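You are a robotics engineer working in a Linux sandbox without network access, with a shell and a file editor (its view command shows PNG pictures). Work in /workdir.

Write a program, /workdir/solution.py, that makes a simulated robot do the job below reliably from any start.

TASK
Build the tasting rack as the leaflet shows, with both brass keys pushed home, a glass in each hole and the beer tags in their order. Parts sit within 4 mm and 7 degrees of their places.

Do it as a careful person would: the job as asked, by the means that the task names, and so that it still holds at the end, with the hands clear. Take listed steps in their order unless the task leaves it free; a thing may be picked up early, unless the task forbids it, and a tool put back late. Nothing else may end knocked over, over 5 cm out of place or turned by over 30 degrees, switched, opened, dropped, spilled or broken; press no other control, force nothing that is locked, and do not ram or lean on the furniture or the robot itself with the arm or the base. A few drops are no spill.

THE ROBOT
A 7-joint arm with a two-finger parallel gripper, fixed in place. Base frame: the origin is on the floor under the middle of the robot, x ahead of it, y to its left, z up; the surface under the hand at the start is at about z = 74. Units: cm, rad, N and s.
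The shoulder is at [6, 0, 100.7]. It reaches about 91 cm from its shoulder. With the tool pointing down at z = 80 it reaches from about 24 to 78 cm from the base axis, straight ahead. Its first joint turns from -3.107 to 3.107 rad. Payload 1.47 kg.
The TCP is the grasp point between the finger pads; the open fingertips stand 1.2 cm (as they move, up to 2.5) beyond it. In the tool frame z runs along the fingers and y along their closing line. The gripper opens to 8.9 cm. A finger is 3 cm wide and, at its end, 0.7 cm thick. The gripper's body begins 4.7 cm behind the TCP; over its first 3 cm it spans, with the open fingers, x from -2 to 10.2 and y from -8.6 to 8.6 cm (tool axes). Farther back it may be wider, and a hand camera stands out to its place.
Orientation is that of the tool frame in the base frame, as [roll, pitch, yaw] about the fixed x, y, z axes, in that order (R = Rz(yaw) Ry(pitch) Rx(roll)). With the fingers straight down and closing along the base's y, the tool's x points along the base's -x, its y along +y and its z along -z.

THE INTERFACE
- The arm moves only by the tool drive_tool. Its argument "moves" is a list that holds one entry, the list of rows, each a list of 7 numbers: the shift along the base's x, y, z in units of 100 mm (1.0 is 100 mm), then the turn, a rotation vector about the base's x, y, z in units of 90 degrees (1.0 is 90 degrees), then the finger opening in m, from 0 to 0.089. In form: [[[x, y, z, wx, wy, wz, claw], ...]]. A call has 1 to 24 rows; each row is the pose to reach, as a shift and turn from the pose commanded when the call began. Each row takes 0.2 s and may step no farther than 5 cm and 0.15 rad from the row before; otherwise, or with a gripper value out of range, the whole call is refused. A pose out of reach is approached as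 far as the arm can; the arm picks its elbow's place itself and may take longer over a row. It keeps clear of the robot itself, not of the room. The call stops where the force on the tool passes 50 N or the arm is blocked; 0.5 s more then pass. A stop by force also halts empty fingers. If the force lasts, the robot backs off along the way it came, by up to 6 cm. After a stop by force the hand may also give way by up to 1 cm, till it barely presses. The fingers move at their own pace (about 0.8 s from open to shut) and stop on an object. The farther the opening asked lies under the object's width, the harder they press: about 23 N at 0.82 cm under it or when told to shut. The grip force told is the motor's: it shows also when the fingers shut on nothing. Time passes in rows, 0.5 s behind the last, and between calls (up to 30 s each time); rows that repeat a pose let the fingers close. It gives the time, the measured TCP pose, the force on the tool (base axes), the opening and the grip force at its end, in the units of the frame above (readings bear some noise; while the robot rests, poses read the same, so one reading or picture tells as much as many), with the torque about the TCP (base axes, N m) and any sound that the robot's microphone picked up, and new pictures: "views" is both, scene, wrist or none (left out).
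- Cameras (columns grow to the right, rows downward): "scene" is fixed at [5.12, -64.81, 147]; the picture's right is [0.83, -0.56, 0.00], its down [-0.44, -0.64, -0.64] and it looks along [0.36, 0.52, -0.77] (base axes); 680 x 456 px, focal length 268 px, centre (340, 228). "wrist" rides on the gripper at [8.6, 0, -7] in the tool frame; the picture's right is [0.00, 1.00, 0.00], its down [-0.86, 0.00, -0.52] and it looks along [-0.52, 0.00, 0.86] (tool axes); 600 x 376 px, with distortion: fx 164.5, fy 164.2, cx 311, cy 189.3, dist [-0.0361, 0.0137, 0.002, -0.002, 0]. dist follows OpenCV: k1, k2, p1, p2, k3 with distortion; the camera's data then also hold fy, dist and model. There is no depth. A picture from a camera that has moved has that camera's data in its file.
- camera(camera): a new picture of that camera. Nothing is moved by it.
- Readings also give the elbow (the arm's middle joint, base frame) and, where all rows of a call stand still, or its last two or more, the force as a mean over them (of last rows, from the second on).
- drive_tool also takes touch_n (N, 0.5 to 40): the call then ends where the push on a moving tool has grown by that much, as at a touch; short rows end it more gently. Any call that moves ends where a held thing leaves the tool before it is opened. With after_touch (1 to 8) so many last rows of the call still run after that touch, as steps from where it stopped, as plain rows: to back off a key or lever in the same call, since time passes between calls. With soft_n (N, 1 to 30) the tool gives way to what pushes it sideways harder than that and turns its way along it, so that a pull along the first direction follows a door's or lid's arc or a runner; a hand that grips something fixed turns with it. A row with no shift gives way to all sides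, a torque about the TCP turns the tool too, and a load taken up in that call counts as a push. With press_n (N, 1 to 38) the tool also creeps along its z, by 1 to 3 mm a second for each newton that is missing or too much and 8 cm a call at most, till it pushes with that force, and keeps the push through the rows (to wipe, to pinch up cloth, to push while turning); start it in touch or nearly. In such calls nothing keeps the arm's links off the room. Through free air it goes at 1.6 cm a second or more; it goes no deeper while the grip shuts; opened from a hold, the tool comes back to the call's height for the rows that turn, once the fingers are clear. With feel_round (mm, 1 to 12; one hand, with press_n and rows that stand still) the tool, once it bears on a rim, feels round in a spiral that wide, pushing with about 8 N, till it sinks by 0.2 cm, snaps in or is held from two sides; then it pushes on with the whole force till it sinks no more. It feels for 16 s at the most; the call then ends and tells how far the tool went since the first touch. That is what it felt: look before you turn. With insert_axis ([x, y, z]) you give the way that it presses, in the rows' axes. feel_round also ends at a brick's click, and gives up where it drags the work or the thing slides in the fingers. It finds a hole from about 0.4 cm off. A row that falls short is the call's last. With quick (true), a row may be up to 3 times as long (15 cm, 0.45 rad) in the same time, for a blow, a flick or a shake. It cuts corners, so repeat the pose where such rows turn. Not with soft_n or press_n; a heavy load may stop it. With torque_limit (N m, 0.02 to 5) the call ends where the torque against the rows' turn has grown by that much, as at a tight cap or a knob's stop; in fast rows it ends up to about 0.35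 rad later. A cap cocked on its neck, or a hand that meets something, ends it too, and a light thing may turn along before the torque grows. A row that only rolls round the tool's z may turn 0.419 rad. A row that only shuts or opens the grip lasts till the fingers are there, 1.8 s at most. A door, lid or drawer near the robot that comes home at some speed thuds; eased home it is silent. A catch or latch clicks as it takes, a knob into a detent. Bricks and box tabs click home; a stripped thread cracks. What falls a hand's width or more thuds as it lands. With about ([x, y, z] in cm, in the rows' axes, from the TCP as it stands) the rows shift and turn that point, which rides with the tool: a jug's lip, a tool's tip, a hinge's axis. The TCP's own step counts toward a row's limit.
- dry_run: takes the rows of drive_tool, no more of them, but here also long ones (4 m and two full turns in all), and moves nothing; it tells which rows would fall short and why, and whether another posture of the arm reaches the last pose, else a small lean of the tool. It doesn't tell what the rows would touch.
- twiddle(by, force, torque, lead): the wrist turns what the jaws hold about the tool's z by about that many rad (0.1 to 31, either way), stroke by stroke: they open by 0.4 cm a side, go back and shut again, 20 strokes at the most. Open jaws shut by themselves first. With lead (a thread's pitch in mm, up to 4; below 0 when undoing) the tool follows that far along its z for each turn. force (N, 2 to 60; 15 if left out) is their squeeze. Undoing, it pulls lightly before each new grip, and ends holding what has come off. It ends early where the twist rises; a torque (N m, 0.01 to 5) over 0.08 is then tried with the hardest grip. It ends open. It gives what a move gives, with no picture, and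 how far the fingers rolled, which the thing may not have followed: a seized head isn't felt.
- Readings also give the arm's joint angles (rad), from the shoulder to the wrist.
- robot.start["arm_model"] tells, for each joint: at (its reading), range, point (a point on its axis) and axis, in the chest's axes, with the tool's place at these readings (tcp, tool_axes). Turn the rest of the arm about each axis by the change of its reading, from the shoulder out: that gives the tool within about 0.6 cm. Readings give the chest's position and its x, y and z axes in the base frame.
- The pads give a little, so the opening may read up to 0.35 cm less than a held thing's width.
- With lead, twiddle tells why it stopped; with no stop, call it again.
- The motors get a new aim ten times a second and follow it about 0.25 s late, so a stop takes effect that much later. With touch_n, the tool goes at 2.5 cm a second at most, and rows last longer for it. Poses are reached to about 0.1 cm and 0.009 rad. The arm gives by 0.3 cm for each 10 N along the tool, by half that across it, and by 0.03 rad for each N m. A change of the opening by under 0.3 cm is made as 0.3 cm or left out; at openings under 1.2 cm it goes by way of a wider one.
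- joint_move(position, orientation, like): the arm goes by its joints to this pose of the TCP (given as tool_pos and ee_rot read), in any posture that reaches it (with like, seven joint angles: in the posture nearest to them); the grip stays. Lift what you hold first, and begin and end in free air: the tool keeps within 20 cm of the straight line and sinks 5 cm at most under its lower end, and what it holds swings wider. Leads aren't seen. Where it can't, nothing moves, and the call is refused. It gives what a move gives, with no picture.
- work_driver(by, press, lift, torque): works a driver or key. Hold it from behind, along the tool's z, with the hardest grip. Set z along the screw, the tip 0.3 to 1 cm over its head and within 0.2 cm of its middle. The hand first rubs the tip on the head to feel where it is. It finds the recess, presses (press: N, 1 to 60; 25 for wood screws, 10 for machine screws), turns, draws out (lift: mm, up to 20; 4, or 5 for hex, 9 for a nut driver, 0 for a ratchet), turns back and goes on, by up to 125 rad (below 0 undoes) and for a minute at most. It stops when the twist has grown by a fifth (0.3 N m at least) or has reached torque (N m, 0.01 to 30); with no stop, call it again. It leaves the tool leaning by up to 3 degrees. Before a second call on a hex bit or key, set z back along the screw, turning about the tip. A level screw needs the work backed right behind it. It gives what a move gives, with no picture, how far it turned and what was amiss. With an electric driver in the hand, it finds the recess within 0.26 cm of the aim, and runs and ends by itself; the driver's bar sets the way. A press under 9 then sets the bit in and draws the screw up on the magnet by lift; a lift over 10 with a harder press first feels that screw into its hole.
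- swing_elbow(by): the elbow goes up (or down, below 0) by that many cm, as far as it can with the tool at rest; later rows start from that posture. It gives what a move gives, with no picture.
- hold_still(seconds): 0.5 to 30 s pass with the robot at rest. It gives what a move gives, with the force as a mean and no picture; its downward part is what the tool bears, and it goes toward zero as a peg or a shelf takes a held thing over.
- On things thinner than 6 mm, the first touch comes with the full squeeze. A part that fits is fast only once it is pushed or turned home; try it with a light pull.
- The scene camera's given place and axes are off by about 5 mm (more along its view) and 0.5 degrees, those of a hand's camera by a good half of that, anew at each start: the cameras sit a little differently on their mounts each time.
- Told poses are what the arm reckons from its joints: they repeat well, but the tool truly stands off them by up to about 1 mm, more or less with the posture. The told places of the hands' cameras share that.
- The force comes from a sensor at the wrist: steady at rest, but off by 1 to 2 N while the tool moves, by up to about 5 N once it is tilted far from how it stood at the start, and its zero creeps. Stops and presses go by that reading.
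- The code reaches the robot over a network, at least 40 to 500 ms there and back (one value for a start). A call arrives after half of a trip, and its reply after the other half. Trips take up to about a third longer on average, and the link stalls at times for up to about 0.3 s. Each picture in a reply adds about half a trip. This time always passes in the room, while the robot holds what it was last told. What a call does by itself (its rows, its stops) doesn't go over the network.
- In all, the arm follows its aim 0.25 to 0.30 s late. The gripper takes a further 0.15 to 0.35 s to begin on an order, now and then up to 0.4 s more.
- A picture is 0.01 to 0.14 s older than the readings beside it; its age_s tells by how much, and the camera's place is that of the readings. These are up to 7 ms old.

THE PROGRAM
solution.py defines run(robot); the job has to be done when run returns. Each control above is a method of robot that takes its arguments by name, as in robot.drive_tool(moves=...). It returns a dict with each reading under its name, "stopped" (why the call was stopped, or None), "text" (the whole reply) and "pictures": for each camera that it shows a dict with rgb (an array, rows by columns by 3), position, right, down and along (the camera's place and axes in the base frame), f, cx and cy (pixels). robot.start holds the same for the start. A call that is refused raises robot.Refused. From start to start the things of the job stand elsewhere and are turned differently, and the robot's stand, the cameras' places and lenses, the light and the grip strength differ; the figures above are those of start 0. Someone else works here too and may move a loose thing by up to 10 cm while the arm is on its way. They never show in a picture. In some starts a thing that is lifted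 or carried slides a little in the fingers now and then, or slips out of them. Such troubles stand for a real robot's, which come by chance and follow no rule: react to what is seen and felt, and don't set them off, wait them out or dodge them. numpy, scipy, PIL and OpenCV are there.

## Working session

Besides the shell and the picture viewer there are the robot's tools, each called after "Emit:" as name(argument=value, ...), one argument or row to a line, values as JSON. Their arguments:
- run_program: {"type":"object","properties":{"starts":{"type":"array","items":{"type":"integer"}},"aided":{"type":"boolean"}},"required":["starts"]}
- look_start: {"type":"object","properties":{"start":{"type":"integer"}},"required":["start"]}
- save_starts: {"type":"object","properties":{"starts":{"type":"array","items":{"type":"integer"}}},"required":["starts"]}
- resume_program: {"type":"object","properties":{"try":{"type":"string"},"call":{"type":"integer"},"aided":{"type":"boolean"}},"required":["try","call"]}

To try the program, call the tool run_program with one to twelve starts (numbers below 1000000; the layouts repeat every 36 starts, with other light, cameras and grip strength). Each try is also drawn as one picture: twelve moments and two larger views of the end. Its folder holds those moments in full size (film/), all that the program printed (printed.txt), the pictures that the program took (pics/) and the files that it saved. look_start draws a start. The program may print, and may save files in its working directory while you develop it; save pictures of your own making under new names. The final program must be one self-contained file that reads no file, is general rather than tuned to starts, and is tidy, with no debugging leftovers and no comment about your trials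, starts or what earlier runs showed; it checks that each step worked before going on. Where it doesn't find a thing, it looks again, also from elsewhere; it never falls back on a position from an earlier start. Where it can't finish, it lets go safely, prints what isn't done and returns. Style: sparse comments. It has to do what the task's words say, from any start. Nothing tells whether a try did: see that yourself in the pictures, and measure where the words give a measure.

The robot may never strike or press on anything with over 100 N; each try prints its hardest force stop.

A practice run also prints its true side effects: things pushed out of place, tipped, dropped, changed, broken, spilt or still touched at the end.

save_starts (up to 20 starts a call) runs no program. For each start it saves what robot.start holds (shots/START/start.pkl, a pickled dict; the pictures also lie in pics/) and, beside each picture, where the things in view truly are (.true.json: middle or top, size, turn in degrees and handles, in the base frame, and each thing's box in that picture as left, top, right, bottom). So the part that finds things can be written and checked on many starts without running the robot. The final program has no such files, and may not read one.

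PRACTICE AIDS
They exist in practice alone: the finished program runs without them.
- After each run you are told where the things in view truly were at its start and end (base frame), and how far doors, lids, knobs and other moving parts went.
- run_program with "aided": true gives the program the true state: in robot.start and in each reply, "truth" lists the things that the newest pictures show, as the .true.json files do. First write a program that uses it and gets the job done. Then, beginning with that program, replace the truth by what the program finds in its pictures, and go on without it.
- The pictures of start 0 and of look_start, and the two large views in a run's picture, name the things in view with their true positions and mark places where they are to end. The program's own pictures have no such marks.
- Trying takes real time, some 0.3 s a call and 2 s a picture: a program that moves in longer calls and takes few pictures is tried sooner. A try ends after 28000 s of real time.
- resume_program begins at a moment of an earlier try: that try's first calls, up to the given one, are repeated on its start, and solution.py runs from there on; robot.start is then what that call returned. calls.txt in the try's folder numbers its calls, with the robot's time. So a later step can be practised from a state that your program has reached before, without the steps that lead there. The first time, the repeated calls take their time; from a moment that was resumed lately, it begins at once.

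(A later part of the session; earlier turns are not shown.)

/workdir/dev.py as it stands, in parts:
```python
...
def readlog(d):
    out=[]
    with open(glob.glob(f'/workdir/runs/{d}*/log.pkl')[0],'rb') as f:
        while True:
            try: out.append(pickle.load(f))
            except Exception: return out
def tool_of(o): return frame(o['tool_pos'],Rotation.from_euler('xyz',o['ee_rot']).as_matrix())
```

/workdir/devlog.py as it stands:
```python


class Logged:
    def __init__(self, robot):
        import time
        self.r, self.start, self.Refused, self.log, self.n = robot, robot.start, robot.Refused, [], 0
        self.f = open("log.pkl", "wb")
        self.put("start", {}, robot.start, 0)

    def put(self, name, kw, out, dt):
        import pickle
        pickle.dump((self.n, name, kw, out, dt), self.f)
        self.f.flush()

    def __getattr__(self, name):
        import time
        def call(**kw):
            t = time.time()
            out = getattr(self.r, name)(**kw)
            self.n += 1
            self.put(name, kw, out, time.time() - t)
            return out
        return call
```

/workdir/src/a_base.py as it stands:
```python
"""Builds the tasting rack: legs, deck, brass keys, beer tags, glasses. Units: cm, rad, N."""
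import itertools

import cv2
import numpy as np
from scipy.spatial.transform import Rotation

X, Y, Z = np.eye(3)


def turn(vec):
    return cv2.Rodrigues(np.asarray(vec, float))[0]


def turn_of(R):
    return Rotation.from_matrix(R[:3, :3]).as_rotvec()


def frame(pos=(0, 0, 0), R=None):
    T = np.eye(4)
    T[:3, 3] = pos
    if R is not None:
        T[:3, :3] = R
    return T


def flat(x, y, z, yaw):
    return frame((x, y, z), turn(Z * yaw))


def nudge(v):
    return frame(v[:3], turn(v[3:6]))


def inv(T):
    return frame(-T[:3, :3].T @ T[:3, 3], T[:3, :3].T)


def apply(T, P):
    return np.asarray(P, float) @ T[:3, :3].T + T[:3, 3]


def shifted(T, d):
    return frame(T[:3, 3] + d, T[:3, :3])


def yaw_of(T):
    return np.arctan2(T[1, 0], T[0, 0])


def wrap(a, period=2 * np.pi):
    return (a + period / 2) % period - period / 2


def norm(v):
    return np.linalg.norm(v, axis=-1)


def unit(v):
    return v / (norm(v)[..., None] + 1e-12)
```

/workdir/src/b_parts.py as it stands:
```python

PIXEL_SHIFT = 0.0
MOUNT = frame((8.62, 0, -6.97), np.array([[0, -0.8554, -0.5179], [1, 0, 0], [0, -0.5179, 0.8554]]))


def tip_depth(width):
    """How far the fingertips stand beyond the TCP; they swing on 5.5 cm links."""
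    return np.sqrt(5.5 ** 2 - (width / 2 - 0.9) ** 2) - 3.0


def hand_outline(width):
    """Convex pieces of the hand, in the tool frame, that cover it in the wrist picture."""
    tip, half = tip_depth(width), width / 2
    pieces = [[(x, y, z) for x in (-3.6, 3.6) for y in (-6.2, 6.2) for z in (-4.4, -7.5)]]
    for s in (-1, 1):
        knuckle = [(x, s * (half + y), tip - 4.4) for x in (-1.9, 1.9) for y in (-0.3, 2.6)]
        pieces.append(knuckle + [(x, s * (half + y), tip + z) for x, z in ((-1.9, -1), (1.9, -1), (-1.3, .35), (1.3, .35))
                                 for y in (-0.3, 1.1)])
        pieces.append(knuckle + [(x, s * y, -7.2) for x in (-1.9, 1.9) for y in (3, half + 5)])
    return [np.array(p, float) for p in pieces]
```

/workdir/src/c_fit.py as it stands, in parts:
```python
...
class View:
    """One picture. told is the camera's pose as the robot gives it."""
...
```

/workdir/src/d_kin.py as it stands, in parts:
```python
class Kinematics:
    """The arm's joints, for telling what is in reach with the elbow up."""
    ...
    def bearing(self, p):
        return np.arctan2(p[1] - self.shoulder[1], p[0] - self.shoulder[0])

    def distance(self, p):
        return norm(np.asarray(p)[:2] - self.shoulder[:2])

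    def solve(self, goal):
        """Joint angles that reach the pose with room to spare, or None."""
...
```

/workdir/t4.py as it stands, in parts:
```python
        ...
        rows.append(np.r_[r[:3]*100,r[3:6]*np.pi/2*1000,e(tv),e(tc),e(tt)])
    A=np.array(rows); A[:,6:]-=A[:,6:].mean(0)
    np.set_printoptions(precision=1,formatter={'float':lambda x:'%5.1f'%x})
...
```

View /workdir/v/a.png

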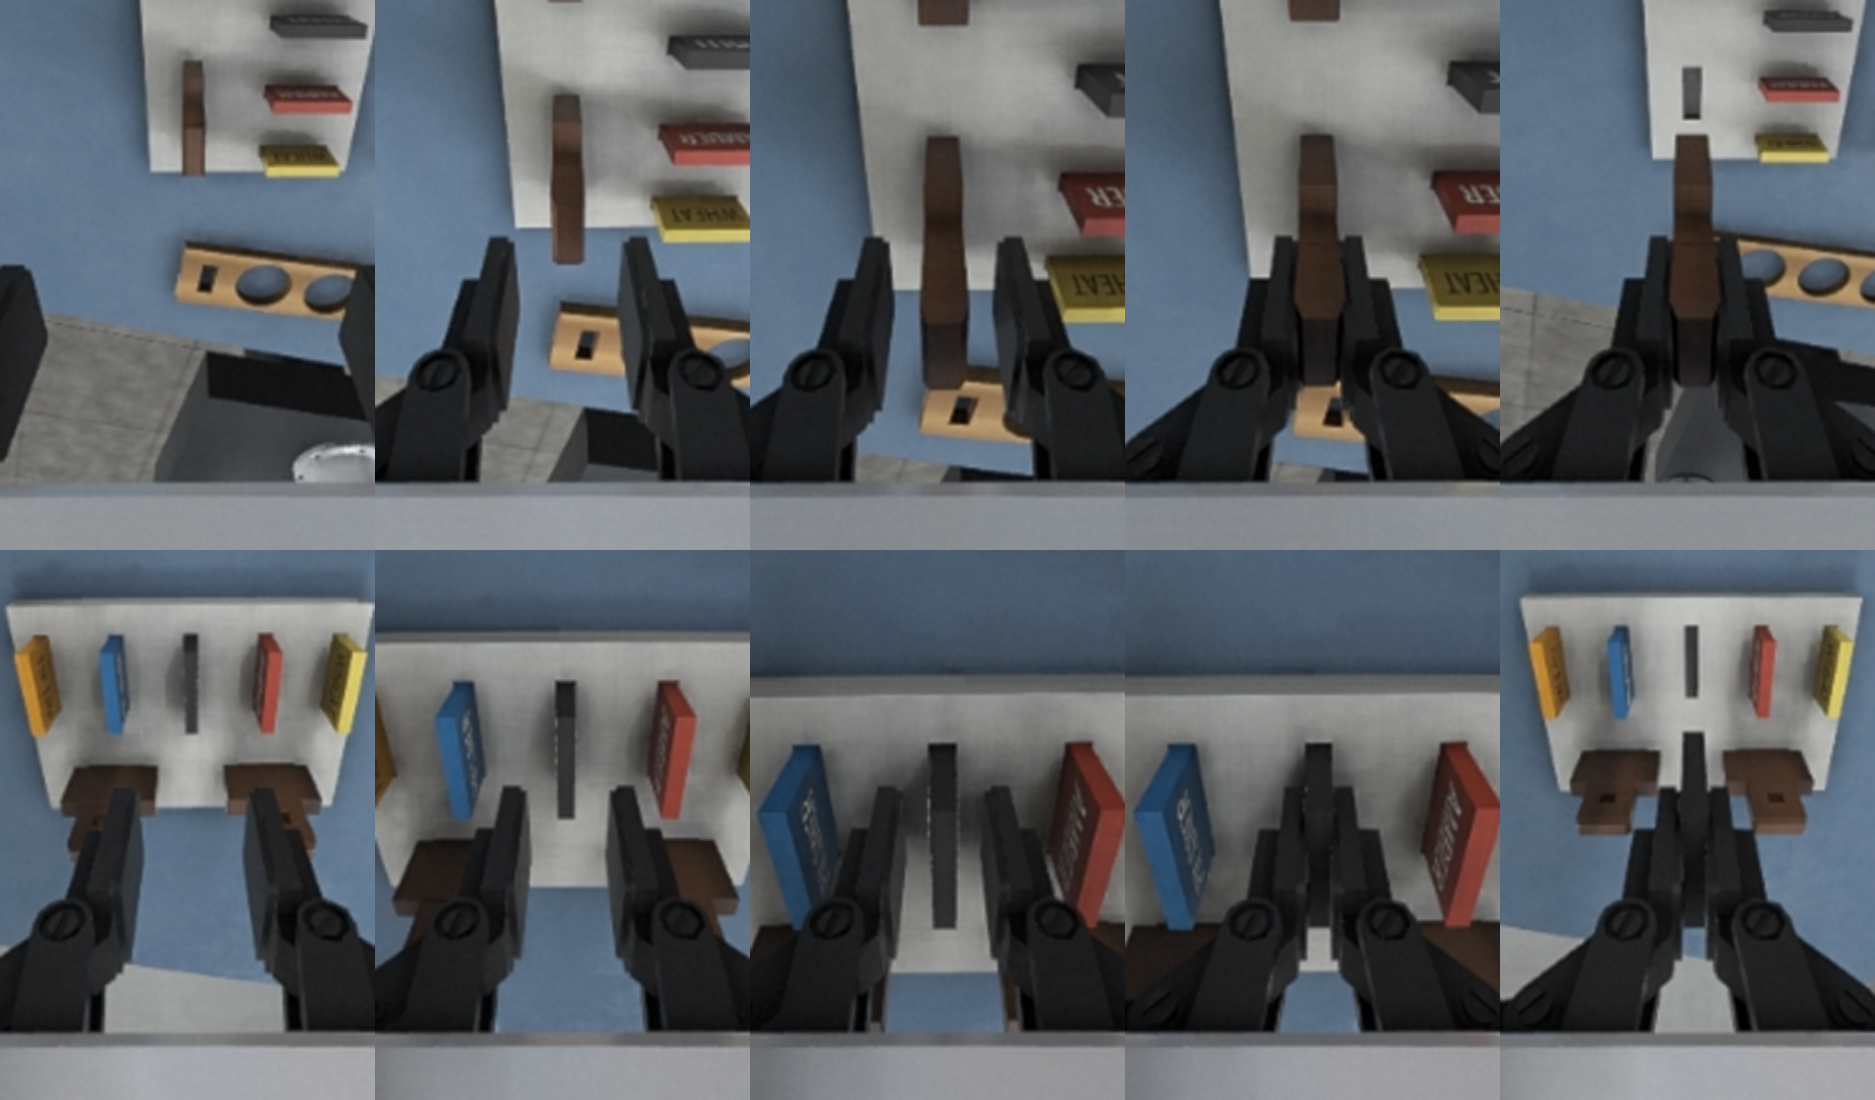

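```bash
cd /workdir; sed -i 's/A=np.array(rows); A\[:,6:\]-=A\[:,6:\].mean(0)/A=np.array(rows); print("mean",A[:,6:].mean(0).reshape(3,6)); A[:,6:]-=A[:,6:].mean(0)/; s/if run.endswith(.t8.):/if run.endswith("44"):/; s/for a in A: print(a\[:6\].*/for a in A[16:]: print(a[:6],a[12:18])/' t4.py; python3 t4.py | cut -c1-100; cat > t3.py <<'E'
exec(open('dev.py').read())
L=readlog('006'); aim=None
for n,name,kw,o,dt in L:
    if name=='joint_move': aim=frame(kw['position'],Rotation.from_euler('xyz',kw['orientation']).as_matrix()); t=tool_of(o)
    if name=='drive_tool':
        r=np.array(kw['moves'][0][-1]); aim=frame(aim[:3,3]+r[:3]*10,turn(r[3:6]*np.pi/2)@aim[:3,:3]); t=tool_of(o)
    if name=='camera' and kw['camera']=='wrist' and n not in (29,58) and n<60:
        c=View(o['pictures']['wrist']).told@inv(MOUNT); e=lambda T:np.round(np.r_[(T-aim)[:3,3]*10,turn_of(T@inv(aim))*1000],1)
        print(n,e(c),e(t))
E
python3 t3.py
```

```text
007_start8 63.56964182853699
mean [[ 1.046  0.703  5.195  3.194  3.401 -2.947]
 [ 0.345  0.702 -0.25  -0.676 -4.701 -0.993]
 [ 0.067 -0.033  0.074  1.36  -2.076 -0.101]]
std vis-cmd [  2.9   1.9   2.2   4.9  11.6  11.6] 
vis-cam [  1.5   1.2   1.3   2.8   9.4   1.4] 
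vis-tool [  1.6   1.4   1.6   3.2  13.1   2.5] 
cam-tool [  1.3   1.1   2.0   3.2   7.0   2.3]
007_start44 70.2443311214447
mean [[  0.9   0.9   1.4   0.6   2.6  -7.4]
 [  0.5  -0.2  -0.1   3.2  -2.7  -3.1]
 [ -0.1  -0.0  -0.0   2.7  -2.3  -1.9]]
[  0.0   0.0  -3.0   0.0   0.0   0.0] [  0.1  -0.6  -0.0   0.9  -1.0  -0.2]
[  0.0   0.0  -3.0   0.0   0.0   0.0] [  0.5  -0.4  -0.2   1.2  -0.2  -0.3]
[  0.0   0.0  -3.0   0.0   0.0   0.0] [ -0.0   0.7  -0.4   1.4  -0.4   0.3]
[  0.0   0.0   4.5   0.0   0.0   0.0] [ -0.1   0.3   0.3   1.3  -1.6  -0.0]
[  0.0   0.0   4.5   0.0   0.0   0.0] [ -0.2   0.3   0.0   1.2  -1.4   0.1]
[  0.0   0.0   0.0   0.0   0.0   4.0] [ -0.3   0.4  -0.3   1.1  -1.1   4.7]
[  0.0   0.0   0.0   0.0   0.0   4.0] [ -0.3   0.4  -0.3   1.1  -1.2   0.7]
[  0.0   0.0   0.0   0.0   0.0   4.0] [ -0.3   0.4  -0.2   1.1  -1.2  -3.3]
[  0.0   0.0   0.0   0.0   0.0  -4.0] [ -0.3   0.4  -0.2   1.1  -1.2   0.7]
[  0.0   0.0   0.0   0.0   0.0  -4.0] [ -0.3   0.4  -0.2   1.1  -1.2   4.7]
[  0.0   0.0   0.0   0.0   0.0  -4.0] [ -0.1   0.2  -0.2   1.1  -1.3  -0.1]
[  0.0   0.0   0.0   0.0   5.0   0.0] [  0.1   0.3  -0.1  -2.4   1.4   0.3]
[  0.0   0.0   0.0   0.0   5.0   0.0] [ -0.1   0.3  -0.2  -2.2  -3.2   0.1]
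[  0.0   0.0   0.0   0.0  -5.0   0.0] [ -0.1   0.3  -0.2  -2.2   1.8   0.2]
[  0.0   0.0   0.0   0.0  -5.0   0.0] [ -0.0   0.3  -0.2  -2.1   6.7   0.2]
[  0.0   0.0  30.0   0.0   0.0   0.0] [  0.2  -0.4  -0.0  -2.5   4.6  -0.3]
[  0.0   0.0 -30.0   0.0   0.0   0.0] [  0.4  -0.5  -0.4  -2.5   3.7  -0.7]
[  0.0   0.0  30.0   0.0   0.0   0.0] [ -0.4  -0.3   0.2  -3.0   2.4  -0.7]
[  0.0   0.0 -30.0   0.0   0.0   0.0] [  0.4  -0.3   0.2  -2.3   3.6  -0.8]
[  0.0   0.0  30.0   0.0   0.0   0.0] [  0.1  -0.3   0.1  -2.8   2.2  -0.5]
[  0.0   0.0 -30.0   0.0   0.0   0.0] [  0.1  -0.3   0.2  -2.8   3.5  -0.7]
[  0.0   0.0  30.0   0.0   0.0   0.0] [  0.2   0.1   0.6  -2.8   1.7  -0.7]
[  0.0   0.0 -30.0   0.0   0.0   0.0] [ -0.2   0.0  -0.1  -2.5   3.5  -0.6]
std vis-cmd [  2.8   3.3   3.8  17.2  22.3  12.2] 
vis-cam [  1.2   1.4   1.7   2.5   6.0   2.2] 
vis-tool [  1.5   1.5   1.4   3.9   8.7   5.2] 
cam-tool [  1.6   1.3   1.4   3.4   5.7   4.4]
2 [ 0.2  1.1  0.1 -4.  -2.5  0.4] [-0.1  0.5  0.1 -3.6 -0.   3. ]
4 [ 0.2  1.4 -1.2 -3.4  0.9  1.1] [-0.5  0.6 -0.1 -7.2  5.3  2.2]
7 [-0.1  0.9 -0.2 -3.  -6.4 -3.9] [-0.4  0.2  0.  -2.7 -3.8 -2.3]
9 [ 0.2  0.6 -0.1  2.6 -5.6 -2. ] [-0.  -0.3  0.2  4.2 -4.  -0.2]
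11 [ 0.8  1.  -0.2  0.8 -0.2  0.5] [0.7 0.3 0.2 2.5 0.7 2.1]
13 [ 0.2  0.4  0.   0.4 -4.5  2.6] [-0.  -0.5  0.1  1.5 -1.6  4.3]
15 [ 0.3  0.3 -0.4 -0.6 -6.5 -4.2] [-0.3 -0.1 -0.   0.5 -4.  -2.5]
17 [ 0.4  0.6  0.  -2.3 -2.2 -2.9] [ 0.2  0.   0.5 -0.2  1.  -2.3]
20 [ 0.3  0.6 -0.1 -0.3 -1.4 -1.7] [ 0.2 -0.2  0.1  0.7  1.1  0.6]
23 [ 0.3  0.8 -0.2 -1.5  0.2 -4.7] [ 0.  -0.  -0.2  1.1  1.4 -3.1]
27 [ 0.3  0.9 -0.6 -1.8 -0.1 -1.9] [ 0.1  0.1 -0.2  0.1  2.1  0.6]
33 [ 0.9  0.5  0.1 -1.5  3.1 -1.5] [0.5 0.  0.4 1.  4.  0. ]
36 [-0.2  0.9  0.4  3.7 -4.2  1.9] [-0.6  0.2  0.8  7.2 -3.8  4. ]
38 [-0.   0.1 -0.6 -3.5 -2.2  4.1] [-0.4 -0.3 -0.4 -0.9 -0.2  5.9]
40 [ 0.3  0.4 -0.5 -1.5 -4.4 -2.9] [-0.4  0.3  0.   1.4 -1.3 -1.1]
42 [ 0.4  0.9  0.3 -0.6  2.4 -0.8] [-0.1  0.7  0.8  1.9  4.6 -0.1]
44 [0.2 0.2 0.1 0.8 0.7 0.2] [ 0.  -0.1  0.2  2.3  3.1  1.9]
46 [ 0.2  0.3 -0.   0.8 -1.   1.5] [-0.4 -0.7 -0.1  2.7  1.5  3.9]
49 [ 0.9  0.9 -0.6 -3.8 -0.2 -1.8] [ 0.4  0.7 -0.3 -2.8  3.6  0.6]
52 [ 0.5  0.1 -0.1  1.5  0.1 -4.2] [ 0.3 -0.2 -0.4  2.1  1.5 -2.1]
56 [-0.2  0.7  0.1 -0.6 -0.  -4.5] [-0.5  0.2  0.3  1.5  2.1 -3. ]
```

```bash
cd /workdir
cat > src/e_arm.py <<'E'

DOWN = np.diag([1.0, -1, -1])
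MAX_WIDTH = 8.9


class Trouble(Exception):
    """A step did not work out."""


def downward(pos, heading, lean=0.0):
    """Tool pose with the camera on the heading's side and the fingers leaning that way."""
    return frame(pos, turn(Z * heading) @ turn(-Y * lean) @ DOWN)


def between(A, B, s):
    return frame(A[:3, 3] + s * (B - A)[:3, 3], turn(s * turn_of(B @ inv(A))) @ A[:3, :3])


def gap(A, B):
    return norm((A - B)[:3, 3]), norm(turn_of(A @ inv(B)))


class Arm:
    """Moves by absolute poses. aim is the commanded pose, tool the measured one."""

    def __init__(self, robot):
        self.robot, self.joints = robot, Kinematics(robot.start)
        self.note(robot.start)
        self.aim, self.aim_known, self.opening = self.tool, False, min(self.width, MAX_WIDTH)

    def note(self, reply):
        self.reply, self.stopped, self.width = reply, reply["stopped"], reply["gripper_width"]
        self.tool = frame(reply["tool_pos"], Rotation.from_euler("xyz", reply["ee_rot"]).as_matrix())
        self.force, self.angles = np.array(reply["wrist_force"]), np.array(reply["joint angles"])

    def drive(self, poses, opening=None, **options):
        """Runs through the poses; tells whether it got to the last one."""
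        if opening is not None:
            self.opening = float(np.clip(opening, 0, MAX_WIDTH))
        for first in range(0, len(poses), 24):
            part, start = poses[first:first + 24], self.aim
            rows = [[*(T - start)[:3, 3] / 10, *turn_of(T @ inv(start)) / (np.pi / 2), self.opening / 100] for T in part]
            self.note(self.robot.drive_tool(moves=[np.array(rows).tolist()], **options))
            self.aim = part[-1]
            if self.stopped:
                line = [between(a, b, s) for a, b in zip([start] + part, part) for s in np.linspace(0, 1, 21)]
                self.aim = min(line, key=lambda T: np.dot(gap(T, self.tool), (1, 10)))
            off = gap(self.aim, self.tool)
            if off[0] > 0.6 or off[1] > 0.05 or "press_n" in options or "soft_n" in options:
                self.aim, self.aim_known = self.tool, False
            if self.stopped or off[0] > 1.5:
                return False
        return True

    def move(self, goal, step=4.0, opening=None, wait=0, **options):
        far, angle = gap(self.aim, goal)
        count = int(max(1, np.ceil(far / step), np.ceil(angle / 0.14)))
        poses = [between(self.aim, goal, k / count) for k in range(1, count + 1)]
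        return self.drive(poses + [goal] * wait, opening, **options)

    def shift(self, d, step=4.0, **options):
        return self.move(shifted(self.aim, d), step, **options)

    def grip(self, opening):
        self.drive([self.aim], opening)

    def settle(self, goal):
        """Goes to a pose by the joints, which puts the elbow up and fixes the commanded pose."""
        angles = self.joints.solve(goal)
        if angles is None:
            return False
        try:
            self.note(self.robot.joint_move(position=goal[:3, 3].tolist(), like=angles.tolist(),
                                            orientation=Rotation.from_matrix(goal[:3, :3]).as_euler("xyz").tolist()))
        except self.robot.Refused:
            return False
        self.aim_known = not self.stopped
        self.aim = goal if self.aim_known else self.tool
        return self.aim_known

    def picture(self, camera="wrist"):
        return View(self.robot.camera(camera=camera)["pictures"][camera], self.width if camera == "wrist" else None)
E
cat src/a_base.py src/b_parts.py src/c_fit.py src/d_kin.py src/e_arm.py devlog.py > solution.py; cat >> solution.py <<'E'
def run(robot):
    robot=Logged(robot); arm=Arm(robot)
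    def post(b,r,z=104): return downward(arm.joints.shoulder*[1,1,0]+[r*np.cos(b),r*np.sin(b),z],b,0.55)
    tr=robot.start['truth']; tr=tr['things'] if isinstance(tr,dict) else tr
    pad=[t for t in tr if t['name']=='flight paddle'][0]
    c=np.array(pad['centre']); b=arm.joints.bearing(c); r=arm.joints.distance(c)
    print(arm.settle(post(np.clip(arm.joints.bearing(arm.tool[:3,3]),-.4,.4),42,108)),arm.angles); arm.picture(); arm.picture('scene')
    for db,rr in ((.6,50),(0,34),(-.5,56),(-.9,38)):
        print(arm.settle(post(b+db,rr)),arm.angles); arm.picture()
    p=arm.joints.shoulder*[1,1,0]+[(r-8)*np.cos(b),(r-8)*np.sin(b),0]
    arm.settle(downward(p+Z*98,b)); arm.move(downward(p+Z*90,b)); arm.picture()
    for path in ((1,2),(1,0,-1,-2)):
        a0=yaw_of(arm.aim); n=int(abs(wrap(b+path[-1]-a0) if len(path)==2 else 4)/.4)+1
        s=0 if len(path)==2 else 2
        arm.drive([downward(p+Z*90,b+s+(path[-1]-s)*k/n) for k in range(1,n+1)]); print(arm.stopped,arm.angles); arm.picture()
E
```

```text
(no output)
```

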